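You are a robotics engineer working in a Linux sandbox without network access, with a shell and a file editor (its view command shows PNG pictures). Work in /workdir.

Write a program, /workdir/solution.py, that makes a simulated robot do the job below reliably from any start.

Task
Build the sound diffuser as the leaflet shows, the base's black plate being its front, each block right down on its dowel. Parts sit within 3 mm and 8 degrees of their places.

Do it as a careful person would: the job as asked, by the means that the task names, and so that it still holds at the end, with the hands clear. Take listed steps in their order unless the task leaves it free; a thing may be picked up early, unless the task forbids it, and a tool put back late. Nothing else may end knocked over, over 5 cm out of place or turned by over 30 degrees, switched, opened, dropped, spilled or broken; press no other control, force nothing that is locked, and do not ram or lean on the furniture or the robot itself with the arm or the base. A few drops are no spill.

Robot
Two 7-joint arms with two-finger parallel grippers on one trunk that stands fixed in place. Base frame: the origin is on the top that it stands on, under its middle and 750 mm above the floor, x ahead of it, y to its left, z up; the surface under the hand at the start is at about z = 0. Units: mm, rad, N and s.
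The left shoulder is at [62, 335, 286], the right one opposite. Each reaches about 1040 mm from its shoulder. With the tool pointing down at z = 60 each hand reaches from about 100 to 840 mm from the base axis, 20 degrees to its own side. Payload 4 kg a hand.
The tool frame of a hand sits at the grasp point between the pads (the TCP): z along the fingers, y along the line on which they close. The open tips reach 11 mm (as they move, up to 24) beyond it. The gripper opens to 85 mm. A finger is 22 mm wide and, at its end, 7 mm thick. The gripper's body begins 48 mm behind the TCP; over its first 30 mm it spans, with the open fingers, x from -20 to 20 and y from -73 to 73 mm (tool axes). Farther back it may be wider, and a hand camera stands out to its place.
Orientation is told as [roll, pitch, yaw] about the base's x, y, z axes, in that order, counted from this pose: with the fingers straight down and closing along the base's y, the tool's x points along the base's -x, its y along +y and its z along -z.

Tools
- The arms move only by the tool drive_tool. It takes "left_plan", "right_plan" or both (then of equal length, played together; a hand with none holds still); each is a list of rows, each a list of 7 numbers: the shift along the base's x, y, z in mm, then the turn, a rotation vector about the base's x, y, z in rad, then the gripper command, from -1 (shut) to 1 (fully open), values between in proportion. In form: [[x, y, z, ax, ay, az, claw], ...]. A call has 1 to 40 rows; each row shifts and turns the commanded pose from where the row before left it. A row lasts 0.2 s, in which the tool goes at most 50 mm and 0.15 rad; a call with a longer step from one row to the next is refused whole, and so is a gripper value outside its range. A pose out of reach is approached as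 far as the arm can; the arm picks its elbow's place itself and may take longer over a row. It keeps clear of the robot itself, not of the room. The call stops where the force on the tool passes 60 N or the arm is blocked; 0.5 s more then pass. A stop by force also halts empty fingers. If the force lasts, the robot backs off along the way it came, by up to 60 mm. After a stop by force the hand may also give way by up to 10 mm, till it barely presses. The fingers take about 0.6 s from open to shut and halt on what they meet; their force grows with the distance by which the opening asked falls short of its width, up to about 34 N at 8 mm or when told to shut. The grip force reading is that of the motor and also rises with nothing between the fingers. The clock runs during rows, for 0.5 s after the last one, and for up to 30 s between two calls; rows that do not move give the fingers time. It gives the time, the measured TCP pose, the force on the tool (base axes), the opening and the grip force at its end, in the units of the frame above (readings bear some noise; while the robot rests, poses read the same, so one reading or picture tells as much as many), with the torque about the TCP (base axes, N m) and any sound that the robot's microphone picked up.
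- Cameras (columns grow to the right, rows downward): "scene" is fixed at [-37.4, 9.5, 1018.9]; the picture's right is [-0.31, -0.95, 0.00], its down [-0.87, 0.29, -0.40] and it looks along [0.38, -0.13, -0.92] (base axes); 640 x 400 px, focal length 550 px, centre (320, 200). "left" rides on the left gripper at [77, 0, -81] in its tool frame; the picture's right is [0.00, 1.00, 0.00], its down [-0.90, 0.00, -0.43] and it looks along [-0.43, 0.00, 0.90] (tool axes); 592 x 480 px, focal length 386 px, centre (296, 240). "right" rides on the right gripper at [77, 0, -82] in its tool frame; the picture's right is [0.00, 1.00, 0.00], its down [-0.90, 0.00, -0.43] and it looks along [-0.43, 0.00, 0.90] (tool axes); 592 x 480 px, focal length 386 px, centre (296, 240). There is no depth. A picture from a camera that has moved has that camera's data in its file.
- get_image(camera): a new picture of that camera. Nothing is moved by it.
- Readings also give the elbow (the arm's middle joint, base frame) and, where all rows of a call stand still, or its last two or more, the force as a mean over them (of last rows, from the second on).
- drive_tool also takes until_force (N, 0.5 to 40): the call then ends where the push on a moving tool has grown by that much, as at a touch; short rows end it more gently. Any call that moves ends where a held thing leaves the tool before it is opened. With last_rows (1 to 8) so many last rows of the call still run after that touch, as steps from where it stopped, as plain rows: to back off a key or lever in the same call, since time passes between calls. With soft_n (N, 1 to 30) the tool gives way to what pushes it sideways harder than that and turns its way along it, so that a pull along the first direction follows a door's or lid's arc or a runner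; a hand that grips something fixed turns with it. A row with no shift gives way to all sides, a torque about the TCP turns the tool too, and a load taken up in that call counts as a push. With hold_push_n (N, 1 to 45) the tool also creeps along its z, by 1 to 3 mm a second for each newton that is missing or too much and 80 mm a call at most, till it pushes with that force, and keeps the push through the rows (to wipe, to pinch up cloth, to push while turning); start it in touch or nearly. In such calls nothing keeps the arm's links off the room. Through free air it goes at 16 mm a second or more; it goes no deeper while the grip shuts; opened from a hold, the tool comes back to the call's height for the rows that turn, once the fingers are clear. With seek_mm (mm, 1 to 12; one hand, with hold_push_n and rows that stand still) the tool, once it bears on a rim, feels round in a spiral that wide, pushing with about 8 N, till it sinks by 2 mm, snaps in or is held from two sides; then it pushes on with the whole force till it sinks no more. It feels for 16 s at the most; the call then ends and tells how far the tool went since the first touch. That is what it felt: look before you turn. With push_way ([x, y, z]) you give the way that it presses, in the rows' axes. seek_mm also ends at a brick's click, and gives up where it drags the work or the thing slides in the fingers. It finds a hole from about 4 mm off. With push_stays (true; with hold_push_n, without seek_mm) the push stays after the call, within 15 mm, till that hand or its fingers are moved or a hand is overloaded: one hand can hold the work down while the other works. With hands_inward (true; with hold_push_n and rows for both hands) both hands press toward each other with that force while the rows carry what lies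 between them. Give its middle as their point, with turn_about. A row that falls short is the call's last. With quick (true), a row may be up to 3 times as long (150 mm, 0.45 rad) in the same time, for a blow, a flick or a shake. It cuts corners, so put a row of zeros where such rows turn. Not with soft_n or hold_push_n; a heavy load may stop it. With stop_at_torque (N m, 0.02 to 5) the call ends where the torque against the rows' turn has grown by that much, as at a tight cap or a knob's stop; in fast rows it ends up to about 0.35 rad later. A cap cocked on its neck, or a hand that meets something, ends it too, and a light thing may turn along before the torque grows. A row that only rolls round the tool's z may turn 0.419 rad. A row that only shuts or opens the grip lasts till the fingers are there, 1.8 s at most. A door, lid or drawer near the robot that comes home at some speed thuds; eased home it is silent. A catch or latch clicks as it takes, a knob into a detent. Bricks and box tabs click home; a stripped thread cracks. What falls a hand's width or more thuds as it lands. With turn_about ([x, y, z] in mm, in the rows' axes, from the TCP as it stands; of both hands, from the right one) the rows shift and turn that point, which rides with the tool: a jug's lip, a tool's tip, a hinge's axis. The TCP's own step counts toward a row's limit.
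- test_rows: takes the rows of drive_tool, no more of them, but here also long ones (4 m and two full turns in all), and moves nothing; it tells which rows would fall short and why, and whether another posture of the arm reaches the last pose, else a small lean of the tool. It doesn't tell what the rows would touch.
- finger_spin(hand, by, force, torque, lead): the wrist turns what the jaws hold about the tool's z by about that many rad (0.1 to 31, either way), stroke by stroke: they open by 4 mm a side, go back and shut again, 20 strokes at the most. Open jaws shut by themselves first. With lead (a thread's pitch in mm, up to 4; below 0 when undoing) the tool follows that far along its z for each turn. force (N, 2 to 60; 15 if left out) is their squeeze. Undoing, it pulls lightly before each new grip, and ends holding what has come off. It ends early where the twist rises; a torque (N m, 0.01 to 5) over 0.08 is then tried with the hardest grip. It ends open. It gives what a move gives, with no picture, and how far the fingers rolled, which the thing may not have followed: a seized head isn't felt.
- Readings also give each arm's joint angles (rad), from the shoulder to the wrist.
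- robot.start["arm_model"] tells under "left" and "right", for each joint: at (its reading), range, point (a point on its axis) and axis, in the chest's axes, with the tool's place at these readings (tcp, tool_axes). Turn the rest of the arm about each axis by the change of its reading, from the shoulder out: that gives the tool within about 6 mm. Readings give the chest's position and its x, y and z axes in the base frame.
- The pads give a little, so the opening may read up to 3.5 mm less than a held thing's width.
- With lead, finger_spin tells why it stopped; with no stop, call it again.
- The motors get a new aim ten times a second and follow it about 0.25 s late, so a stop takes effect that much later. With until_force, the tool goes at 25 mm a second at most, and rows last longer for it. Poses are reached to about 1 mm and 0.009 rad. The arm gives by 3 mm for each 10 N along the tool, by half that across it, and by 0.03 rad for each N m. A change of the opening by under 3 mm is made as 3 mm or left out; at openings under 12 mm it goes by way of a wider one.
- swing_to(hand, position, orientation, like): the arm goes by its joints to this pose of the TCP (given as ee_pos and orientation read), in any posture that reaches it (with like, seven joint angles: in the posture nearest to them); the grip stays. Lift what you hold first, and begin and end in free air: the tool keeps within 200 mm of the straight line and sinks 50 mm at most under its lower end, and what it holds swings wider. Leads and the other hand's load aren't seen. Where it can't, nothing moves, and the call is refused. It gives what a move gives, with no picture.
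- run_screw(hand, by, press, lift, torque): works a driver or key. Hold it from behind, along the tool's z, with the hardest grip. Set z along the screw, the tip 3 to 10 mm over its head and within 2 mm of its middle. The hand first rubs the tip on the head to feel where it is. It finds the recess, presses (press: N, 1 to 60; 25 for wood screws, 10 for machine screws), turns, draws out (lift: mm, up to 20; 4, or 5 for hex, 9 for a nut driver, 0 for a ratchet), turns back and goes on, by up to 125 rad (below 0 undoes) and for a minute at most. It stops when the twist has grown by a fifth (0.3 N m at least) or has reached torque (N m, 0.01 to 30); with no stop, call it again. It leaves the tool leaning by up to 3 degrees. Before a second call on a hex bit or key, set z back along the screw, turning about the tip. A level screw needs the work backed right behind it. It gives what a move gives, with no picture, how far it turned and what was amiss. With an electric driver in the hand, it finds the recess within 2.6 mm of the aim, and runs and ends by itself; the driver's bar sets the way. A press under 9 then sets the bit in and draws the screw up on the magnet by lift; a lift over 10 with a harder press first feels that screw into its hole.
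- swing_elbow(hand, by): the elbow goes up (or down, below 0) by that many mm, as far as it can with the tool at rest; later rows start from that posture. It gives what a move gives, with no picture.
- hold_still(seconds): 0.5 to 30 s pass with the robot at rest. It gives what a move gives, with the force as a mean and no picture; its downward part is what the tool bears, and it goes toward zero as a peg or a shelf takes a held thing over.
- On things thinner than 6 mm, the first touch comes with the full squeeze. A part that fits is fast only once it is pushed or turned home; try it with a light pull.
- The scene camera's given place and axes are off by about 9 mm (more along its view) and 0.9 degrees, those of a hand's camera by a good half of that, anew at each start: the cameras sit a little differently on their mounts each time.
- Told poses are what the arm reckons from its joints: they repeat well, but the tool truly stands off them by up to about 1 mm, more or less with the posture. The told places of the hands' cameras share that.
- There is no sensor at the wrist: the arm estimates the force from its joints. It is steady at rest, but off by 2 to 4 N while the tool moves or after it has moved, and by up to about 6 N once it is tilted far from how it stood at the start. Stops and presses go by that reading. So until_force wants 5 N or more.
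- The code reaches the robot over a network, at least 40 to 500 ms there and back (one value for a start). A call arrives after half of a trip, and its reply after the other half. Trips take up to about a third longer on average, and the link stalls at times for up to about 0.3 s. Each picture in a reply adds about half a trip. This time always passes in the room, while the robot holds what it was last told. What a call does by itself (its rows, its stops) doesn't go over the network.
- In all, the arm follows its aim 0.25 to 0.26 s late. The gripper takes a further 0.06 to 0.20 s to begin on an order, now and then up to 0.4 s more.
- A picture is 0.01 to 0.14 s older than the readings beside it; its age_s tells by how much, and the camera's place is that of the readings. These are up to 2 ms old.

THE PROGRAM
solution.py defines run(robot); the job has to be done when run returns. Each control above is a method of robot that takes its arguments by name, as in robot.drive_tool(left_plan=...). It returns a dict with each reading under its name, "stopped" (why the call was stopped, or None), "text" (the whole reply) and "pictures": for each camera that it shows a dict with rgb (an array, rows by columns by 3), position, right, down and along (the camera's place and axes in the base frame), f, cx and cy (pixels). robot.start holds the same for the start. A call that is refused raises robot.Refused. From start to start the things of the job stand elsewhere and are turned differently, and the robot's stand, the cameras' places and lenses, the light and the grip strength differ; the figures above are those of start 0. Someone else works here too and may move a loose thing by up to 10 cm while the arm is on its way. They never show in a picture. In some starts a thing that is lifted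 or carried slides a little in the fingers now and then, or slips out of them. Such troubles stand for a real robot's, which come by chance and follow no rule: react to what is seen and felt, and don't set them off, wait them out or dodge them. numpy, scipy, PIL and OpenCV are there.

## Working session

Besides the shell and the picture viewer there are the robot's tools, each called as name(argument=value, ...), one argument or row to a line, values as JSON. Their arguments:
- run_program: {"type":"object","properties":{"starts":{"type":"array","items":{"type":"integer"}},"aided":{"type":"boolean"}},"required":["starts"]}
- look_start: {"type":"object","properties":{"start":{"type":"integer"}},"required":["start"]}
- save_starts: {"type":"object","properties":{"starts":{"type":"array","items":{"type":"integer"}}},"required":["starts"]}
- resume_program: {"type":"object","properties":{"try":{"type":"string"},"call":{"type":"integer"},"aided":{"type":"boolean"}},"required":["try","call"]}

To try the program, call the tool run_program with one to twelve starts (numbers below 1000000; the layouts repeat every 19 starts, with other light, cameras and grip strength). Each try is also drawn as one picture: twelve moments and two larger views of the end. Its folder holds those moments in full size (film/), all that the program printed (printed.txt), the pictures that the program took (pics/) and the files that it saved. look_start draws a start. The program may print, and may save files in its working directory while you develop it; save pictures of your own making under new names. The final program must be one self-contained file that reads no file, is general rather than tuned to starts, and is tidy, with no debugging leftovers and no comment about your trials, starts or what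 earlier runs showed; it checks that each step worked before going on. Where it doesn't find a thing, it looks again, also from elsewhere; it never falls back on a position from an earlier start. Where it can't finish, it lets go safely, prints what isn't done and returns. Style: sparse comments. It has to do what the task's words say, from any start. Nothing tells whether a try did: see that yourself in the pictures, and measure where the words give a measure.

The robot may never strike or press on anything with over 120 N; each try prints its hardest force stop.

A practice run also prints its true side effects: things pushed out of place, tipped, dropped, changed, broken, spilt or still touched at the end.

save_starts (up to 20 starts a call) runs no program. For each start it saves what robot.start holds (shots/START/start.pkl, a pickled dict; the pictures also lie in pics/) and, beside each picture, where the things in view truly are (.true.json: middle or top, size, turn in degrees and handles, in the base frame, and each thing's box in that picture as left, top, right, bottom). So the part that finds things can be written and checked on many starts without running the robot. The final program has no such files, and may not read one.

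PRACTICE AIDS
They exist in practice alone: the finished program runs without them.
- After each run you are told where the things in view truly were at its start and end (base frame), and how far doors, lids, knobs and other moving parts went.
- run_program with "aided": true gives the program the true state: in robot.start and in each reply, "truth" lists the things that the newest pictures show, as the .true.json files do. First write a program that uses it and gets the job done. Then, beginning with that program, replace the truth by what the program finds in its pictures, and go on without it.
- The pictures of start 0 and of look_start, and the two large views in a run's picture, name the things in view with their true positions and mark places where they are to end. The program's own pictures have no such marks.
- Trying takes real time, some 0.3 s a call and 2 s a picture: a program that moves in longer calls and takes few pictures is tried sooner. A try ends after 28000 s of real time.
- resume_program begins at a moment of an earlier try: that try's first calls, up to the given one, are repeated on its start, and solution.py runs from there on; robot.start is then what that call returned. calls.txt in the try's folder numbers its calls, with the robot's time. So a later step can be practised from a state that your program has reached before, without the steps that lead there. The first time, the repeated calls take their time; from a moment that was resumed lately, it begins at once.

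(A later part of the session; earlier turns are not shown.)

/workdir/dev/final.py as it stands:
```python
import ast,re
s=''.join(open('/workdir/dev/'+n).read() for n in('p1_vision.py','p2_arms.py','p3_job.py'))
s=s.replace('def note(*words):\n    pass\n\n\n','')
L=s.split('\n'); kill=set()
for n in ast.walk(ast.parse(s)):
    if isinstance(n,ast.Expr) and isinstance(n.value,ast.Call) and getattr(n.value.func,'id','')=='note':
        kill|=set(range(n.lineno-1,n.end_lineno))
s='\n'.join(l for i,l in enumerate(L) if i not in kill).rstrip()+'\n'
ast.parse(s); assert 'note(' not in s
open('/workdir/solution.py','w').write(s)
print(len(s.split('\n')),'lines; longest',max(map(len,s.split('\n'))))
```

View /workdir/dev/s19016.png

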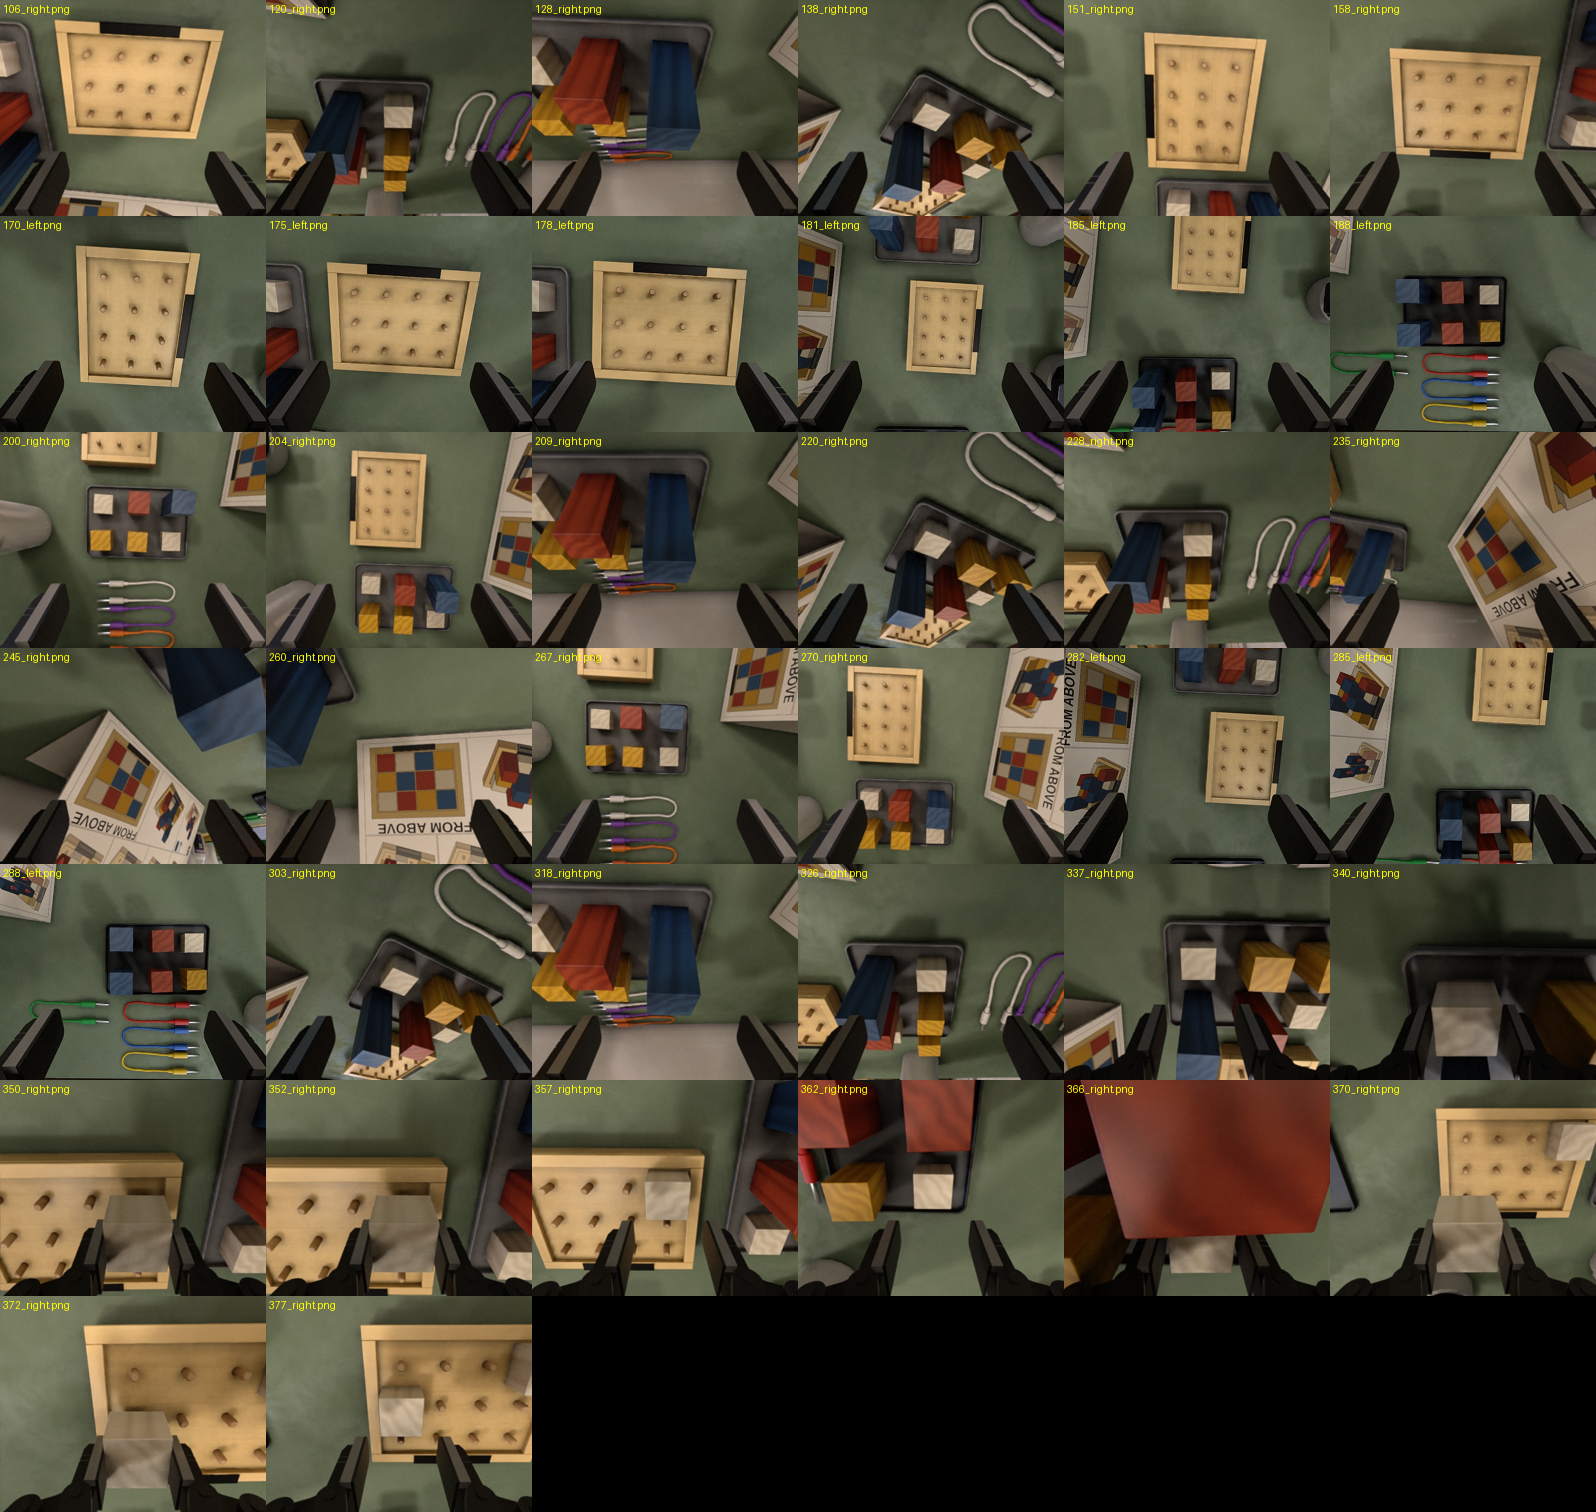

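```bash
cd /workdir; cp solution.py dev/final_v2.py; cat dev/mk.sh; ls dev; grep -n "note(" dev/p1_vision.py dev/p3_job.py | cut -c1-170; sh dev/mk.sh
```

```text
cd /workdir; cat dev/p1_vision.py dev/p2_arms.py dev/p3_job.py dev/p4_dev.py > solution.py; python3 -c "import solution"
a1.py
a2.py
ba0.py
bias.py
cap_027_start104.pkl
cap_027_start116.pkl
cap_027_start127.pkl
cap_027_start132.pkl
cap_027_start136.pkl
cap_027_start142.pkl
cap_027_start165.pkl
cap_027_start18.pkl
cap_028_start101.pkl
cap_028_start103.pkl
cap_028_start130.pkl
cap_028_start133.pkl
cap_028_start139.pkl
cap_028_start145.pkl
cap_028_start154.pkl
cap_028_start162.pkl
cap_028_start177.pkl
cap_028_start188.pkl
capture.py
col.py
drop.py
drops.py
ed.py
elb.py
exp_elb.py
exp_reach.py
expo.pkl
expo.py
final.py
final_v1.py
final_v2.py
geo.py
geo2.py
harvest.py
l_a.png
l_b.png
lib0.py
lib1.py
m_a.png
m_b.png
m_c.png
m_d.png
mk.sh
mont.py
old011.py
p1_vision.py
p2_arms.py
p3_job.py
p4_dev.py
pics.py
replay.py
s19016.png
shade.py
sheet2.py
sights.pkl
skew.py
sol028.py
states.pkl
sum.py
t1.py
t10.py
t11.py
t12.py
t13.py
t14.py
t15.py
t16.py
t17.py
t18.py
t2.py
t3.py
t4.py
t5.py
t6.py
t7.py
t8.py
t9.py
tones.pkl
tones.py
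tri.py
v.png
views.py
vis0.py
dev/p1_vision.py:31:def note(*words):
dev/p1_vision.py:513:            note("  candidate", upright, block, score, merit, len(near))
dev/p1_vision.py:551:    note("  hole", end, best, ratio)
dev/p3_job.py:125:            note("calibrated", arm.name, arm.lens.mount, misses, base)
dev/p3_job.py:144:                    note("leaflet", self.leaflet.world([0, -120, 100]), self.leaflet.R[:, 2], self.leaflet.R[:, 1])
dev/p3_job.py:156:        note("track base", base, support)
dev/p3_job.py:161:            note("base found", base, support)
dev/p3_job.py:174:                note("gone", block, merit)
dev/p3_job.py:198:            note("closer", block, merit, len(close))
dev/p3_job.py:204:        note("enter", block, side, tipped(block))
dev/p3_job.py:237:        note("spots", tip, spots)
dev/p3_job.py:301:                    note("move", move.arm.name, move.block, "to", move.target.p, "cost", move.cost, heading(move.grasp[1]) / DEG,
dev/p3_job.py:304:                note("no go", move.arm.link.readings["text"])
dev/p3_job.py:313:            note("hidden")
dev/p3_job.py:316:        note("confirm", seen, seen.p - block.p, merit)
dev/p3_job.py:344:        note("gripped", arm.width)
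dev/p3_job.py:356:        note("sight", held.p - arm.held.p, turn_of(held.R @ arm.held.R.T) / DEG, support, block)
dev/p3_job.py:397:            note("shift", shift, swing / DEG)
dev/p3_job.py:414:            note("lowered", cell, touched, arm.aim[0][2] - home, arm.reading("ft_force"))
dev/p3_job.py:420:            note("off", off)
dev/p3_job.py:428:            note("nudge", NUDGES[doubt.argmin()], len(away))
dev/p3_job.py:450:            note("seated" if len(cells) == 1 else "final", cell, seen.p - target.p, wrap(seen.yaw - target.yaw) / DEG, merit, len(showing))
dev/p3_job.py:466:        note("set down", arm.aim[0] - place[0])
dev/p3_job.py:539:                note("shove", arm.name, block, start[0], end[0], heading(start[1]) / DEG, slant(start) / DEG)
dev/p3_job.py:622:                note("TROUBLE", trouble)
```

run_program(
  starts=[19016],
)

```text
start 19016: the program ran to its end; ended at 975 s after 710 calls; force stops 0; side effects: none; picture: runs/036_start19016/film.png
truly, at the start (base frame, mm): diffuser base middle [264.0, -108.0, 21.0], turned -93.0 degrees; yellow block middle [239.0, 245.0, 32.0], turned -88.0 degrees; blue block middle [381.0, 245.0, 56.0], turned -90.0 degrees; white block middle [229.0, -284.0, 20.0], turned -94.0 degrees; red block middle [310.0, 245.0, 44.0], turned -87.0 degrees; white block middle [239.0, 173.0, 20.0], turned -89.0 degrees; red block middle [300.0, -287.0, 44.0], turned -93.0 degrees; blue block middle [371.0, -289.0, 56.0], turned -95.0 degrees; yellow block middle [226.0, -356.0, 32.0], turned -90.0 degrees; blue block middle [381.0, 173.0, 56.0], turned -90.0 degrees; yellow block middle [297.0, -359.0, 32.0], turned -94.0 degrees; red block middle [310.0, 173.0, 44.0], turned -87.0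 degrees; white block middle [368.0, -361.0, 20.0], turned -91.0 degrees; purple lead middle [334.0, -541.0, 4.0]; leaflet middle [607.0, -91.0, 133.0], turned -98.0 degrees; orange lead middle [334.0, -601.0, 4.0]
truly, at the end (base frame, mm): diffuser base middle [264.0, -108.0, 21.0], turned -93.0 degrees; yellow block middle [306.0, -90.0, 56.0], turned -93.0 degrees; blue block middle [264.0, -128.0, 80.0], turned 176.0 degrees; white block middle [268.0, -48.0, 44.0], turned -94.0 degrees; red block middle [222.0, -166.0, 68.0], turned -93.0 degrees; white block middle [224.0, -126.0, 44.0], turned -93.0 degrees; red block middle [303.0, -130.0, 68.0], turned 176.0 degrees; blue block middle [226.0, -86.0, 80.0], turned -3.0 degrees; yellow block middle [228.0, -46.0, 56.0], turned -3.0 degrees; blue block middle [308.0, -50.0, 80.0], turned 177.0 degrees; yellow block middle [262.0, -168.0, 56.0], turned -3.0 degrees; red block middle [266.0, -88.0, 68.0], turned -93.0 degrees; white block middle [302.0, -170.0, 44.0], turned -3.0 degrees; white lead middle [335.0, -481.0, 4.0]; purple lead middle [334.0, -541.0, 4.0]; white plug middle [242.0, -501.0, 7.0], turned -90.0 degrees
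```

```bash
cd /workdir; python dev/final.py; ls runs/036_start19016; cut -c1-200 runs/036_start19016/notes.txt | head -150; cat dev/p4_dev.py; cat dev/replay.py; cat dev/capture.py
```

```text
1518 lines; longest 120
calls.txt
film
film.png
log.pkl
notes.txt
pics
printed.txt
solution.py
[17] tucked left [-0.1  0.1 -0.3] [ 0.31  0.26 -0.74  1.72 -0.01  0.93  0.57]
[42] calibrated left [-0.29 -0.18 14.2  -0.01 -0.   -0.  ] [0.27 0.21 0.32 0.39 0.27 0.29] <wood [ 264.3 -108.8   17. ] yaw -3.4 lean 0.0>
[46] leaflet [ 522.89 -208.28   63.96] [-0.85  0.14  0.5 ] [ 0.16  0.99 -0.  ]
[54] tucked left [ 0.1  0.2 -0.4] [ 0.01  0.06  0.54  1.75 -0.03  1.34  0.54]
[88] calibrated right [-2.8  -3.35 10.16 -0.    0.    0.  ] [0.43 0.27 0.31 0.53 0.29 0.24] <wood [ 264.  -108.6   17.1] yaw -3.1 lean 0.0>
[88]   candidate True <blue [ 369.3 -290.5   56.6] yaw 175.7 lean 0.1> 1.91 0.95 3
[88]   hole 1 1.23 0.99
[88]   hole -1 0.45 None
[88] enter <blue [ 369.3 -290.5   56.6] yaw 175.7 lean 0.1> -1 0
[88]   candidate True <blue [381.6 170.4  56.6] yaw 88.1 lean 0.5> 1.30 0.98 2
[88]   hole 1 1.23 0.98
[88]   hole -1 0.45 None
[88] enter <blue [381.6 170.4  56.6] yaw 88.1 lean 0.5> -1 0
[88]   candidate True <blue [381.9 243.1  56.1] yaw 89.6 lean 0.3> 1.02 0.97 2
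[88]   hole 1 1.20 0.98
[88]   hole -1 0.45 None
[88] enter <blue [381.9 243.1  56.1] yaw 89.6 lean 0.3> -1 0
[88]   candidate True <red [ 298.4 -287.4   45.1] yaw -92.9 lean 0.2> 2.51 0.99 3
[88]   hole 1 1.23 0.98
[88]   hole -1 0.45 None
[88] enter <red [ 298.4 -287.4   45.1] yaw -92.9 lean 0.2> -1 0
[88]   candidate True <red [310.6 171.7  44. ] yaw 92.9 lean 0.2> 1.54 0.97 2
[88]   hole 1 1.25 0.98
[88]   hole -1 0.45 None
[88] enter <red [310.6 171.7  44. ] yaw 92.9 lean 0.2> -1 0
[88]   candidate True <red [311.3 243.4  44.8] yaw -87.3 lean 0.1> 1.25 0.93 2
[88]   hole 1 1.23 0.97
[88]   hole -1 0.45 None
[88] enter <red [311.3 243.4  44.8] yaw -87.3 lean 0.1> -1 0
[88]   candidate True <yellow [239.  244.   32.6] yaw 92.2 lean 0.0> 1.41 0.95 2
[88]   hole 1 1.12 0.97
[88]   hole -1 0.45 None
[88] enter <yellow [239.  244.   32.6] yaw 92.2 lean 0.0> -1 0
[88]   candidate True <yellow [ 296.1 -359.9   31.2] yaw -94.0 lean 0.1> 1.66 0.94 2
[88]   hole 1 1.14 0.97
[88]   hole -1 0.45 None
[88] enter <yellow [ 296.1 -359.9   31.2] yaw -94.0 lean 0.1> -1 0
[88]   candidate True <yellow [ 225.  -356.5   32.4] yaw -90.2 lean 0.1> 1.56 0.88 2
[88]   hole 1 1.11 0.98
[88]   hole -1 0.45 None
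[88] enter <yellow [ 225.  -356.5   32.4] yaw -90.2 lean 0.1> -1 0
[88]   candidate True <white [ 227.7 -284.7   21.9] yaw 85.5 lean 0.1> 2.09 0.89 3
[88]   hole 1 1.04 0.99
[88]   hole -1 0.45 None
[88] enter <white [ 227.7 -284.7   21.9] yaw 85.5 lean 0.1> -1 0
[88]   candidate True <white [ 527.8 -124.8   20.4] yaw 3.0 lean 90.0> 1.05 0.26 2
[88]   candidate True <white [239.5 171.9  20.7] yaw -178.9 lean 0.0> 1.53 0.95 2
[88]   hole 1 1.07 1.01
[88]   hole -1 0.45 None
[88] enter <white [239.5 171.9  20.7] yaw -178.9 lean 0.0> -1 0
[88]   candidate True <white [ 524.8 -121.9   20.3] yaw 3.5 lean 0.0> 1.37 0.36 3
[88]   candidate True <white [560.6 103.6  18.5] yaw 80.7 lean 90.0> 0.64 0.48 2
[88]   candidate True <white [ 366.8 -361.3   21.7] yaw 179.3 lean 0.0> 1.23 0.81 2
[88]   candidate True <white [  10.1 -346.5   22.8] yaw -76.7 lean 0.0> -0.01 0 3
[88]   candidate True <white [ 366.9 -361.5   21.3] yaw 179.2 lean 0.1> 1.23 0.84 2
[88]   candidate True <white [ 524.8 -121.8   20.8] yaw 130.4 lean 90.0> 1.37 0.31 3
[88]   candidate False <white [ 520.8 -122.7   15.4] yaw 172.1 lean 26.5> 1.28 0.33 2
[88]   candidate False <white [ 516.2 -116.5   30.4] yaw -137.0 lean 60.5> 1.69 0.56 3
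[88]   candidate False <white [545.2  78.6  20.3] yaw 75.7 lean 58.4> 0.97 0.66 2
[88]   candidate False <white [ 370.2 -362.6   24.9] yaw 167.6 lean 67.0> 1.34 0.76 2
[116] closer <white [ 369.4 -361.8   25. ] yaw 88.7 lean 16.2> 0.63 3
[116]   candidate False <white [ 259.8 -472.3   31.7] yaw -86.7 lean 49.2> 0.21 0 1
[116]   candidate False <white [  25.1 -339.3   46.8] yaw -85.0 lean 52.0> 0.10 0 3
[116]   candidate False <white [ 521.5 -120.3   18.3] yaw -168.6 lean 63.0> 1.79 0.53 3
[127] tucked right [ 0.25  0.02 -0.15] [ 0.41  0.17 -0.57  2.2   0.32  0.73 -1.2 ]
[144] track base <wood [ 264.1 -108.8   17.1] yaw -3.3 lean 0.0> 1.00
[167] track base <wood [ 264.2 -108.4   17.2] yaw -3.1 lean 0.0> 1.00
[167]   candidate True <white [ 527.9 -122.1   19.4] yaw 92.0 lean 0.0> 1.39 0.34 3
[167]   candidate True <white [ 527.9 -121.7   20.1] yaw -176.7 lean 0.0> 1.38 0.37 3
[167]   candidate True <white [561.6 103.4  18.5] yaw -102.2 lean 90.0> 0.64 0.58 2
[167]   candidate True <white [ 366.6 -361.3   22.3] yaw -1.0 lean 0.1> 1.23 0.79 2
[167]   candidate True <white [ -10.5 -345.4   21.2] yaw -49.3 lean 0.0> 0.01 0 3
[167]   candidate True <white [ 366.6 -361.2   22.4] yaw -1.1 lean 0.1> 1.24 0.78 2
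[167]   candidate True <white [ 527.3 -121.5   19.9] yaw -178.0 lean 0.0> 1.39 0.40 3
[167]   candidate False <white [ 513.7 -121.8   24.2] yaw 86.5 lean 61.4> 1.38 0.50 2
[167]   candidate False <white [ 518.8 -118.1   23.3] yaw -85.8 lean 37.6> 1.71 0.62 3
[167]   candidate False <white [548.2  80.9  18.1] yaw -166.0 lean 78.8> 1.06 0.63 2
[167]   candidate False <white [ 365.6 -363.9   27.4] yaw -93.5 lean 13.1> 1.33 0.78 2
[188] closer <white [ 367. -362.   21.] yaw -91.3 lean 0.4> 0.97 3
[188]   hole 1 1.62 1.01
[188]   hole -1 0.45 None
[188] enter <white [ 367. -362.   21.] yaw -91.3 lean 0.4> -1 0
[189] move right <white [ 367. -362.   21.] yaw -91.3 lean 0.4> to [ 300.95 -170.51   44.  ] cost 2.88 88.73 176.91 0.01 0.36 58.00 False
[195] confirm <white [ 366.9 -361.7   20.5] yaw -91.0 lean 0.3> [-0.19  0.29 -0.5 ] 0.98
[195]   hole 1 1.84 1.00
[195]   hole -1 0.45 None
[198] confirm <white [ 366.8 -361.4   21.2] yaw -91.0 lean 0.4> [-0.03  0.3   0.68] 1.00
[199] gripped 38.10
[205] sight [-0.73  1.07  0.39] [ 0.   -0.77  0.03] 1.00 <white [ 299.4 -171.    69.8] yaw -2.7 lean 0.5>
[205] track base <wood [ 263.7 -108.7   17. ] yaw -3.2 lean 0.0> 0.87
[205] shift 0.96 0.64
[207] sight [-0.28 -0.36 -0.01] [-0.04 -0.04 -0.01] 1.00 <white [ 301.  -170.5   66.4] yaw -3.1 lean 0.1>
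[207] track base <wood [ 263.2 -108.8   16.8] yaw -3.0 lean 0.0> 0.84
[207] shift 0.96 0.20
[209] sight [ 0.3  -0.06  0.1 ] [ 0.01  0.08 -0.02] 1.00 <white [ 300.1 -170.5   63.6] yaw -3.1 lean 0.1>
[209] track base <wood [ 263.5 -108.7   16.7] yaw -3.0 lean 0.0> 0.83
[209] shift 0.36 0.15
[211] lowered (0, 3) True 0.33 [1.9 1.9 1.4]
[214] track base <wood [ 263.7 -108.5   17.2] yaw -3.2 lean 0.0> 1.00
[214] seated (0, 3) [ 0.01 -0.37  0.12] -0.47 1.00 1
[216] tucked right [-0.1   0.33  0.2 ] [ 0.29  0.17 -0.33  2.17  0.07  0.81 -0.72]
[220] move left <white [ 227.7 -284.7   21.9] yaw 85.5 lean 0.1> to [267.02 -48.58  44.  ] cost 4.94 175.55 176.85 0.06 0.02 58.00 False
[227] confirm <white [ 228.2 -285.6   20.5] yaw 85.5 lean 0.1> [ 0.42 -0.88 -1.4 ] 1.00
[227]   hole 1 2.08 0.99
[227]   hole -1 0.45 None
[230] hidden
[231] gripped 38.10
[234] sight [-0.48  1.58 -0.17] [-0.02 -0.25  0.15] 1.00 <white [267.9 -50.5 159.7] yaw 86.8 lean 0.4>
[234] track base <wood [ 264.1 -109.    17.3] yaw -3.3 lean 0.0> 1.00
[234] shift 1.45 0.40
[236] sight [-0.37 -0.57 -0.37] [-0.06 -0.1   0.12] 1.00 <white [266.8 -48.7  71.6] yaw 86.7 lean 0.1>
[236] track base <wood [ 263.8 -108.9   17.2] yaw -3.4 lean 0.0> 0.96
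[236] shift 0.55 0.18
[238] lowered (1, 0) True 2.43 [-0.4 -1.6  1.5]
[241] track base <wood [ 263.8 -108.9   17.6] yaw -3.4 lean 0.0> 1.00
[241] seated (1, 0) [-0.09 -0.02  0.22] -0.96 1.00 1
[246] move right <white [239.5 171.9  20.7] yaw -178.9 lean 0.0> to [ 222.67 -126.54   44.  ] cost 5.19 -178.92 176.60 0.01 0.02 46.00 True
[252] confirm <white [238.  171.8  20.6] yaw -179.3 lean 0.1> [-1.48 -0.1  -0.08] 1.00
[252]   hole 1 2.02 1.01
[252]   hole -1 0.45 None
[255] hidden
[256] gripped 38.10
[259] sight [-0.05  0.18 -0.09] [ 0.05 -0.33 -0.04] 1.00 <white [ 223.3 -126.5  158.1] yaw 176.4 lean 0.2>
[259] track base <wood [ 263.9 -108.8   17.2] yaw -3.1 lean 0.0> 1.00
[259] shift 0.49 0.54
[261] sight [ 0.07  0.93 -0.1 ] [ 0.02 -0.45  0.02] 1.00 <white [ 222.5 -127.    69.9] yaw 176.9 lean 0.6>
[261] track base <wood [ 263.6 -109.2   17.4] yaw -3.3 lean 0.0> 0.93
[261] shift 0.14 0.65
[263] lowered (2, 2) True 0.78 [-0.2 -0.1  1.2]
[266] track base <wood [ 263.8 -108.7   17.7] yaw -3.1 lean 0.0> 1.00
[266] seated (2, 2) [-0.62 -0.06  0.3 ] -0.13 1.00 1
[267] move right <yellow [239.  244.   32.6] yaw 92.2 lean 0.0> to [304.81 -90.92  56.  ] cost 1.86 -177.80 176.92 0.04 0.01 58.00 False
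[271] confirm <yellow [238.5 244.   32.5] yaw 91.8 lean 0.1> [-0.53  0.02 -0.08] 1.00
[271]   hole 1 2.22 0.98
[271]   hole -1 0.45 None
[274] confirm <yellow [238.7 244.   32.6] yaw 92.0 lean 0.2> [0.22 0.01 0.15] 0.94
[275] gripped 38.10
[278] sight [-0.88  0.41  0.12] [-0.13 -0.28  0.11] 1.00 <yellow [304.9 -92.2  99.1] yaw 86.8 lean 0.6>
[278] track base <wood [ 263.4 -108.5   17.1] yaw -3.0 lean 0.0> 0.97
[278] shift 1.66 0.66
[280] sight [-0.26  0.49  0.02] [0.   0.03 0.06] 1.00 <yellow [304.9 -90.5  96.1] yaw 86.7 lean 0.2>
[280] track base <wood [ 263.5 -108.8   17.2] yaw -3.0 lean 0.0> 0.97
[280] shift 0.55 0.39
[282] lowered (0, 1) True -0.17 [0.9 0.  1.1]
[285] track base <wood [ 263.3 -108.9   17. ] yaw -3.1 lean 0.0> 1.00
[285] seated (0, 1) [-0.28  0.32  0.22] -0.47 0.94 1
[286] move right <yellow [ 296.1 -359.9   31.2] yaw -94.0 lean 0.1> to [ 260.08 -168.79   56.  ] cost 5.38 86.04 176.93 7.00 7.08 58.00 False
[292] confirm <yellow [ 296.  -358.7   32. ] yaw -94.2 lean 0.3> [-0.09  1.21  0.78] 1.00
[292]   hole 1 1.94 0.98
[292]   hole -1 0.45 None


# ---- dev tail
import pickle, traceback
np.set_printoptions(precision=2, suppress=True, linewidth=200)
_LOG, _TXT, _ST = [], [], {"truth": []}


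def _fmt(w):
    if isinstance(w, Body):
        s = f"<{w.colour} {np.round(w.p, 1)} yaw {w.yaw / DEG:.1f} lean {w.lean / DEG:.1f}"
        name = "diffuser base" if w.colour == "wood" else f"{w.colour} block"
        T = [t for t in _ST["truth"] if t["name"] == name]
        if T:
            p = w.world([-0.8, 0, 4]) if w.colour == "wood" else w.p
            t = min(T, key=lambda t: norm(p - t["centre"]))
            s += f" err {np.round(p - t['centre'], 1)} {wrap(w.yaw / DEG - t['yaw'], 90):.1f} t{t['tilt']}"
        return s + ">"
    if isinstance(w, (float, np.floating)):
        return f"{w:.2f}"
    if isinstance(w, list):
        return "[" + " ".join(map(_fmt, w)) + "]"
    return str(w)


def note(*words):
    _TXT.append(f"[{len(_LOG)}] " + " ".join(map(_fmt, words)))


class _Rec:
    def __init__(self, robot):
        self._r, self.start, self.Refused = robot, robot.start, robot.Refused

    def __getattr__(self, name):
        def f(**k):
            r = getattr(self._r, name)(**k)
            _LOG.append((name, k, r))
            if name == "get_image" and r.get("truth"):
                _ST["truth"] = r["truth"]
            if r.get("stopped") and "as much as was asked" not in r["stopped"]:
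                note("STOP", name, r["stopped"], [r.get(h + "_ee_pos") for h in ("left", "right") if h + "_plan" in k], r.get("sound", ""))
            return r
        return f


_run = run


def run(robot):
    try:
        _run(_Rec(robot))
    except Exception:
        note("CRASH", traceback.format_exc())
        print(traceback.format_exc()[-600:])
    finally:
        open("notes.txt", "w").write("\n".join(_TXT) + "\n")
        pickle.dump((robot.start, _LOG), open("log.pkl", "wb"))
import sys,pickle,glob,importlib,time; sys.path.insert(0,'dev'); sys.path.insert(0,'.')
import numpy as np
class End(BaseException): pass
class Fake:
    class Refused(Exception): pass
    def __init__(s,run):
        s.start,s.L=pickle.load(open(f'runs/{run}/log.pkl','rb')); s.i=0; s.pic=None
    def __getattr__(s,name):
        def f(**k):
            if s.i>=len(s.L) or s.L[s.i][0]!=name: raise End(f'{s.i} {name}')
            r=s.L[s.i][2]; s.i+=1
            if name=='get_image': s.pic=r
            return r
        return f
if __name__=='__main__':
    import old011 as S
    out=[]
    orig=S.Job.sight
    def sight(self,arm):
        held=arm.held; things=[(t.p.copy(),t.R.copy(),t.half,t.colour) for t in self.things()]
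        try: return orig(self,arm)
        finally:
            out.append(dict(run=run,i=F.i-1,pic=F.pic['pictures'][arm.name],truth=F.pic.get('truth'),mount=arm.lens.mount.copy(),table=arm.lens.table,tool=arm.pose,width=arm.width,held=(held.p,held.R,held.half,held.colour),new=(arm.held.p,arm.held.R),things=things))
    S.Job.sight=sight
    for d in sorted(glob.glob('runs/011_start*')):
        run=d[5:]; F=Fake(run); S.RNG=np.random.default_rng(0); t=time.time()
        try: S._run(F)
        except End as e: print('end',e)
        print(run,F.i,len(F.L),len(out),time.time()-t)
    pickle.dump(out,open('dev/sights.pkl','wb'))
import sys,pickle,copy,glob,numpy as np
from multiprocessing import Pool
sys.path.insert(0,'dev')
def one(d):
    import importlib, sol028 as S
    S=importlib.reload(S)
    st,log=pickle.load(open(d+'/log.pkl','rb'))
    class Done(BaseException): pass
    class R:
        start=st; Refused=KeyError; i=0
        def __getattr__(s,name):
            def f(**k):
                if R.i>=len(log) or log[R.i][0]!=name: raise Done()
                R.i+=1; return log[R.i-1][2]
            return f
    out=[]
    sight=S.Job.sight
    pack=lambda b:(b.p.copy(),b.R.copy(),b.half.copy(),b.colour)
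    def s2(job,arm):
        guess=pack(arm.held); things=[pack(t) for t in job.things()]
        view,block=sight(job,arm)
        r=log[R.i-1][2]
        out.append(dict(i=R.i,hand=arm.name,pic=r['pictures'][arm.name],truth=r['truth'],mount=arm.lens.mount.copy(),table=arm.lens.table,tool=view.tool,width=arm.width,held=guess,things=things,block=pack(block)))
        return view,block
    S.Job.sight=s2
    try: S._run(R())
    except Done: pass
    pickle.dump(out,open('dev/cap_'+d[5:]+'.pkl','wb'))
    return d,R.i,len(log),len(out)
if __name__=='__main__':
    with Pool(4) as p:
        for r in p.imap(one,sorted(glob.glob('runs/028*')+glob.glob('runs/027*'))): print(r)
```

```bash
cd /workdir; grep -n "TROUBLE\|STOP\|closer\|gone\|spots\|set down\|move \|nudge" runs/036_start19016/notes.txt | cut -c1-220
```

```text
61:[116] closer <white [ 369.4 -361.8   25. ] yaw 88.7 lean 16.2> 0.63 3
79:[188] closer <white [ 367. -362.   21.] yaw -91.3 lean 0.4> 0.97 3
83:[189] move right <white [ 367. -362.   21.] yaw -91.3 lean 0.4> to [ 300.95 -170.51   44.  ] cost 2.88 88.73 176.91 0.01 0.36 58.00 False
102:[220] move left <white [ 227.7 -284.7   21.9] yaw 85.5 lean 0.1> to [267.02 -48.58  44.  ] cost 4.94 175.55 176.85 0.06 0.02 58.00 False
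117:[246] move right <white [239.5 171.9  20.7] yaw -178.9 lean 0.0> to [ 222.67 -126.54   44.  ] cost 5.19 -178.92 176.60 0.01 0.02 46.00 True
132:[267] move right <yellow [239.  244.   32.6] yaw 92.2 lean 0.0> to [304.81 -90.92  56.  ] cost 1.86 -177.80 176.92 0.04 0.01 58.00 False
147:[286] move right <yellow [ 296.1 -359.9   31.2] yaw -94.0 lean 0.1> to [ 260.08 -168.79   56.  ] cost 5.38 86.04 176.93 7.00 7.08 58.00 False
162:[314] move left <yellow [ 225.  -356.5   32.4] yaw -90.2 lean 0.1> to [227.05 -46.45  56.  ] cost 6.82 89.76 176.86 7.00 7.00 58.00 False
177:[336] move left <red [ 298.4 -287.4   45.1] yaw -92.9 lean 0.2> to [ 302.64 -131.44   68.  ] cost 1.26 177.08 86.61 0.16 0.03 58.00 False
192:[353] move left <red [310.6 171.7  44. ] yaw 92.9 lean 0.2> to [265.39 -88.42  68.  ] cost 1.43 -177.07 176.55 0.02 0.15 58.00 False
207:[373] move left <red [311.3 243.4  44.8] yaw -87.3 lean 0.1> to [ 220.76 -166.57   68.  ] cost 2.41 -177.34 176.63 0.10 0.07 58.00 False
222:[393] move left <blue [381.6 170.4  56.6] yaw 88.1 lean 0.5> to [308.11 -51.34  80.  ] cost 1.06 178.14 86.63 0.47 0.06 58.00 False
237:[414] move left <blue [381.9 243.1  56.1] yaw 89.6 lean 0.3> to [ 262.16 -128.6    80.  ] cost 2.95 179.63 86.54 0.21 0.22 58.00 False
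253:[443] move right <blue [ 369.3 -290.5   56.6] yaw 175.7 lean 0.1> to [225.43 -86.52  80.  ] cost 3.31 175.72 176.71 0.10 0.08 58.00 False
259:[452] STOP drive_tool stopped in row 3 (right hand): the held thing left the tool; the commanded pose is now the measured one [[368.20 -290.30 205.60]] 
260:[452] TROUBLE a block slipped out of the fingers
267:[513] closer <blue [ 287.2 -283.2   24.3] yaw -96.5 lean 90.0> 1.00 3
271:[513] spots 0 [[354.  64.   0.] [286.  68.   0.] [234.  68.   0.] [ 386. -212.    0.] [182.  72.   0.] [ 386. -160.    0.]]
272:[513] spots 0 [[354.  64.   0.] [286.  68.   0.] [234.  68.   0.] [ 386. -212.    0.] [182.  72.   0.] [ 386. -160.    0.]]
273:[513] spots 1 [[354.  64.   0.] [286.  68.   0.] [234.  68.   0.] [182.  72.   0.]]
274:[518] move left <blue [ 287.2 -283.2   24.3] yaw -96.5 lean 90.0> to [234.  68.  19.] cost 5.63 -6.50 -180.00 0.64 0.05 58.00 False
279:[538] set down [0.   0.   1.83]
280:[540] spots 0 [[246.  68.   0.] [298.  68.   0.] [354.  64.   0.] [194.  72.   0.] [382.  20.   0.] [158. 108.   0.]]
281:[541] move left <blue [234.  68.  19.] yaw 90.0 lean 90.0> to [246.  68.  52.] cost 18.93 180.00 45.00 35.00 55.00 58.00 False
288:[558] set down [0.   0.   0.26]
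289:[561] move left <blue [246.  68.  52.] yaw -45.0 lean 0.0> to [225.51 -86.    80.  ] cost 0.99 135.00 176.82 0.00 0.00 58.00 False
295:[575] STOP drive_tool stopped in row 3 (left hand): the held thing left the tool; the commanded pose is now the measured one [[237.70 -3.60 238.80]] 
296:[575] TROUBLE a block slipped out of the fingers
304:[616] move left <blue [241.   38.3  53. ] yaw -128.9 lean 0.3> to [224.86 -86.86  80.  ] cost 0.89 141.07 176.81 0.07 0.33 58.00 False
```

```bash
cd /workdir; cmp solution.py dev/final_v2.py && echo same; grep -h "closer" runs/0[2-3]*/notes.txt | wc -l; grep "closer" runs/02[2-9]*/notes.txt runs/03*/notes.txt | awk '$(NF-1)<0.88' | cut -c1-190; echo; echo "upright candidates by merit:"; grep -h "candidate True" runs/02[5-9]*/notes.txt runs/03*/notes.txt | awk '$(NF-1)>0.68 && $(NF-1)<0.86' | cut -c1-170 | head -70
```

```text
same
60
runs/028_start101/notes.txt:[121] closer <white [ 390.3 -358.6   20.8] yaw -86.6 lean 2.3 err [-0.7 -0.6  0.8] 0.4 t0> 0.83 4
runs/028_start103/notes.txt:[104] closer <white [ 520.8 -213.3   38.3] yaw -177.9 lean 55.1 err [139.8 143.7  18.3] 1.1 t0> 0.23 3
runs/028_start177/notes.txt:[123] closer <white [ 392.  -358.3   22.3] yaw 92.4 lean 6.9 err [ 1.  -0.3  2.3] -0.6 t0> 0.78 3
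runs/030_start9/notes.txt:[115] closer <white [ 515.6 -216.5   28.7] yaw 2.9 lean 28.8 err [149.6 140.5   8.7] 1.9 t0> 0.31 4
runs/031_start105/notes.txt:[211] closer <white [180.7 169.1  23.7] yaw -128.7 lean 12.0 err [-1.3  1.1  3.7] 0.3 t180> 0.57 3
runs/031_start109/notes.txt:[281] closer <white [415.7 -89.6  30.1] yaw 99.3 lean 42.6 err [107.7 215.4  10.1] 7.3 t0> 0.39 3
runs/031_start109/notes.txt:[613] closer <white [415.7 -91.9  28.8] yaw -161.0 lean 81.4 err [107.7 213.1   8.8] 17.0 t0> 0.37 3
runs/031_start111/notes.txt:[667] closer <blue [ 263.2 -127.3   81.4] yaw 175.8 lean 0.5 err [0.2 0.7 1.4] -1.2 t0> 0.87 4
runs/032_start112/notes.txt:[253] closer <yellow [ 214.9 -128.    58.1] yaw 99.9 lean 4.3 err [-0.1  2.   2.1] -0.1 t0> 0.71 4
runs/032_start112/notes.txt:[293] closer <yellow [239.5 -44.4  66.8] yaw -170.3 lean 10.0 err [-0.5  0.6 10.8] -0.3 t0> 0.57 4
runs/036_start19016/notes.txt:[116] closer <white [ 369.4 -361.8   25. ] yaw 88.7 lean 16.2> 0.63 3

upright candidates by merit:
[69]   candidate True <white [ 371.3 -353.4   22.6] yaw 90.5 lean 0.0 err [0.3 0.6 2.6] -0.5 t0> 1.39 0.80 2
[69]   candidate True <white [ 371.5 -353.9   21.7] yaw -179.3 lean 0.0 err [0.5 0.1 1.7] -0.3 t0> 1.38 0.80 2
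[84]   candidate True <white [ 392.7 -356.9   23. ] yaw 4.0 lean 0.0 err [1.7 1.1 3. ] 1.0 t0> 1.26 0.82 2
[84]   candidate True <white [ 393.1 -357.3   21.8] yaw 4.6 lean 0.0 err [2.1 0.7 1.8] 1.6 t0> 1.23 0.81 2
[86]   candidate True <white [ 382.3 -356.3   21.5] yaw 1.5 lean 0.1 err [1.3 0.7 1.5] 0.5 t0> 1.28 0.82 2
[86]   candidate True <white [ 382.2 -356.2   21.7] yaw -88.6 lean 0.1 err [1.2 0.8 1.7] 0.4 t0> 1.29 0.82 2
[90]   candidate True <white [ 391.1 -357.6   21.6] yaw -177.3 lean 0.1 err [0.1 0.4 1.6] -0.3 t0> 1.28 0.85 2
[90]   candidate True <white [ 391.1 -357.5   21.8] yaw -87.3 lean 0.1 err [0.1 0.5 1.8] -0.3 t0> 1.28 0.83 2
[87]   candidate True <white [ 382.3 -356.3   21.3] yaw -88.7 lean 0.1 err [1.3 0.7 1.3] 0.3 t0> 1.25 0.81 2
[87]   candidate True <white [ 382.3 -356.3   21.2] yaw -88.7 lean 0.1 err [1.3 0.7 1.2] 0.3 t0> 1.25 0.81 2
[85]   candidate True <white [ 371.3 -353.5   21.6] yaw 91.5 lean 0.0 err [0.3 0.5 1.6] 0.5 t0> 1.36 0.80 2
[85]   candidate True <white [ 371.2 -353.3   22.2] yaw 1.5 lean 0.0 err [0.2 0.7 2.2] 0.5 t0> 1.37 0.80 2
[90]   candidate True <white [ 391.5 -357.5   21.3] yaw -177.2 lean 0.1 err [0.5 0.5 1.3] -0.2 t0> 1.28 0.82 2
[90]   candidate True <white [ 391.5 -357.5   21.3] yaw -177.2 lean 0.1 err [0.5 0.5 1.3] -0.2 t0> 1.29 0.82 2
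[91]   candidate True <white [ 366.4 -357.2   21.2] yaw -178.6 lean 0.0 err [ 0.4 -0.2  1.2] 0.4 t0> 1.36 0.76 2
[91]   candidate True <white [ 366.3 -357.1   21.5] yaw 1.3 lean 0.0 err [ 0.3 -0.1  1.5] 0.3 t0> 1.36 0.76 2
[85]   candidate True <white [ 331.6 -357.2   21.8] yaw -179.2 lean 0.0 err [ 0.6 -0.2  1.8] -0.2 t0> 1.34 0.83 2
[85]   candidate True <white [ 331.7 -357.4   21.2] yaw 0.7 lean 0.0 err [ 0.7 -0.4  1.2] -0.3 t0> 1.34 0.84 2
[183]   candidate True <white [183.4 167.4  20.6] yaw 50.9 lean 0.1 err [ 1.4 -0.6  0.6] -0.1 t180> 1.22 0.81 2
[183]   candidate True <white [183.5 167.4  21.1] yaw -39.2 lean 0.1 err [ 1.5 -0.6  1.1] -0.2 t180> 1.23 0.81 2
[84]   candidate True <white [ 366.3 -356.8   21.8] yaw -178.6 lean 0.0 err [-0.7  0.2  1.8] 0.4 t0> 1.36 0.82 2
[84]   candidate True <white [ 366.5 -357.1   21. ] yaw 91.4 lean 0.0 err [-0.5 -0.1  1. ] 0.4 t0> 1.35 0.83 2
[172]   candidate True <white [ 278.4 -248.9   30.4] yaw -107.5 lean 89.5 err [-0.6 -0.9 -0.6] -17.5 t95> 3.42 0.82 5
[172]   candidate True <white [ 278.4 -248.9   30.3] yaw 18.8 lean 89.5 err [-0.6 -0.9 -0.7] 18.8 t95> 3.36 0.79 5
[172]   candidate True <white [ 278.4 -248.9   30.3] yaw 18.8 lean 89.5 err [-0.6 -0.9 -0.7] 18.8 t95> 3.36 0.80 5
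[172]   candidate True <white [ 278.4 -248.9   29.9] yaw -106.0 lean 89.5 err [-0.6 -0.9 -1.1] -16.0 t95> 3.25 0.79 5
[172]   candidate True <white [ 278.4 -248.9   30.4] yaw 18.8 lean 89.5 err [-0.6 -0.9 -0.6] 18.8 t95> 3.43 0.81 5
[90]   candidate True <white [ 368.1 -360.6   21. ] yaw -0.7 lean 0.0 err [0.1 0.4 1. ] 0.3 t0> 1.28 0.84 2
[179]   candidate True <yellow [ 213.6 -285.8   29.6] yaw 161.0 lean 0.1 err [-4.4  4.2 -2.4] -19.0 t0> 0.42 0.72 1
[144]   candidate True <white [ 251.6 -119.5   21.3] yaw 9.3 lean 0.0 err [ -3.4   3.5 -22.7] 0.3 t0> 1.82 0.70 3
[144]   candidate True <white [ 251.4 -119.4   20.1] yaw 99.1 lean 0.0 err [ -3.6   3.6 -23.9] 0.1 t0> 1.45 0.70 4
[144]   candidate True <white [ 251.6 -119.5   21.1] yaw 9.3 lean 0.0 err [ -3.4   3.5 -22.9] 0.3 t0> 1.82 0.70 3
[144]   candidate True <white [190.3  -8.7  25.5] yaw 55.3 lean 90.0 err [ -3.7   3.3 -18.5] -44.7 t0> 1.07 0.77 4
[88]   candidate True <white [ 366.8 -361.3   21.7] yaw 179.3 lean 0.0> 1.23 0.81 2
[88]   candidate True <white [ 366.9 -361.5   21.3] yaw 179.2 lean 0.1> 1.23 0.84 2
[167]   candidate True <white [ 366.6 -361.3   22.3] yaw -1.0 lean 0.1> 1.23 0.79 2
[167]   candidate True <white [ 366.6 -361.2   22.4] yaw -1.1 lean 0.1> 1.24 0.78 2
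```

```bash
cd /workdir; grep -n "def enter" -A22 dev/p3_job.py; grep -n "def find_blocks" -A28 dev/p1_vision.py; ls runs | sed 's/_.*//' | uniq -c | tail -16; nproc
```

```text
191:    def enter(self, block, views, sure):
192-        """Lists a block that has been found, after a closer look unless it plainly stands on end."""
193-        side = hole_side(views, block, self.things()) if sure and block.lean < 0.1 else 0
194-        if not side:
195-            along = np.arctan2(block.R[1, 2], block.R[0, 2]) + np.array([0, 2, 1, 3]) * np.pi / 2
196-            close = self.views_of(block.p, along, (0.95, 0.7) if block.lean > 0.7 else [0.25]) or views
197-            block, merit = settled(close, block, spread_of(3, 3, 4, 4), self.things())
198-            note("closer", block, merit, len(close))
199-            if merit < 0.7:
200-                return
201-            side = hole_side(close + views, block, self.things())
202-        if side > 0 or side == 0 and block.R[2, 2] < 0:
203-            block.R = block.R * [1, -1, -1]
204-        note("enter", block, side, tipped(block))
205-        for cell in self.open_cells(block.colour):
206-            if not tipped(block) and misfit(block, seat(self.base, cell, block.colour)) < 1:
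207-                self.placed[cell] = block.colour
208-                return
209-        self.loose.append(block)
210-
211-    def search(self, point):
212-        """Looks round a place, then over the whole table, till the base and all blocks are known again."""
213-        views = self.views_of(np.array([*point[:2], 30.0]), np.array([1, 0, -1, 2]) * np.pi / 2)
495:def find_blocks(views, colour, others, upright):
496-    """Blocks of this colour, one by one, apart from the known things."""
497-    known, shape = list(others), Body(np.zeros(3), np.eye(3), block_half(colour), colour)
498-    rough = spread_of(4, 1, 0, 12) if upright else spread_of(5, 5, 10, 12)
499-    fine = spread_of(3, 1, 0.3, 6) if upright else spread_of(3, 3, 4, 5)
500-    for view in views:
501-        tried = []
502-        for _ in range(8):
503-            fresh = [pixels for pixels, area in patches(view, colour, known, 750 if upright else 450)
504-                     if area < 30000 and not any(np.array_equal(pixels[0], t) for t in tried)]
505-            if not fresh:
506-                break
507-            place = view.on_level(fresh[0].mean(0)[None], 40)[0]
508-            props = [] if upright else [0, *(max(o.top, DOWEL_Z) for o in known if o.distance(place) < 45)]
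509-            p, R = resting_poses(view, fresh[0], shape, [TRAY_Z, *props], upright)
510-            near = [v for v in views if v.sees(p[:40]).mean() > 0.5] or [view]
511-            block, score = colour_search(near, shape, p, R, rough, known, rounds=5 if upright else 8)
512-            block, merit = settled(near, block, fine, known) if score > 0.3 else (block, 0)
513-            note("  candidate", upright, block, score, merit, len(near))
514-            apart = all(other.distance(block.p) > 7 for other in known)
515-            if apart and merit > (0.85 if upright else 0.6) and -6 < block.bottom < (11 if upright else 140):
516-                known.append(block)
517-                yield block
518-            else:
519-                tried.append(fresh[0][0])
520-
521-
522-def find_held(view, guess, others):
523-    """The block between the fingers, which may have slid or swung there, and the share of its edges that show."""
      8 016
      8 017
      1 018
      1 019
      1 020
      6 021
      8 027
     10 028
      6 029
      3 030
      8 031
      1 032
     10 033
      6 034
     10 035
      1 036
2
```

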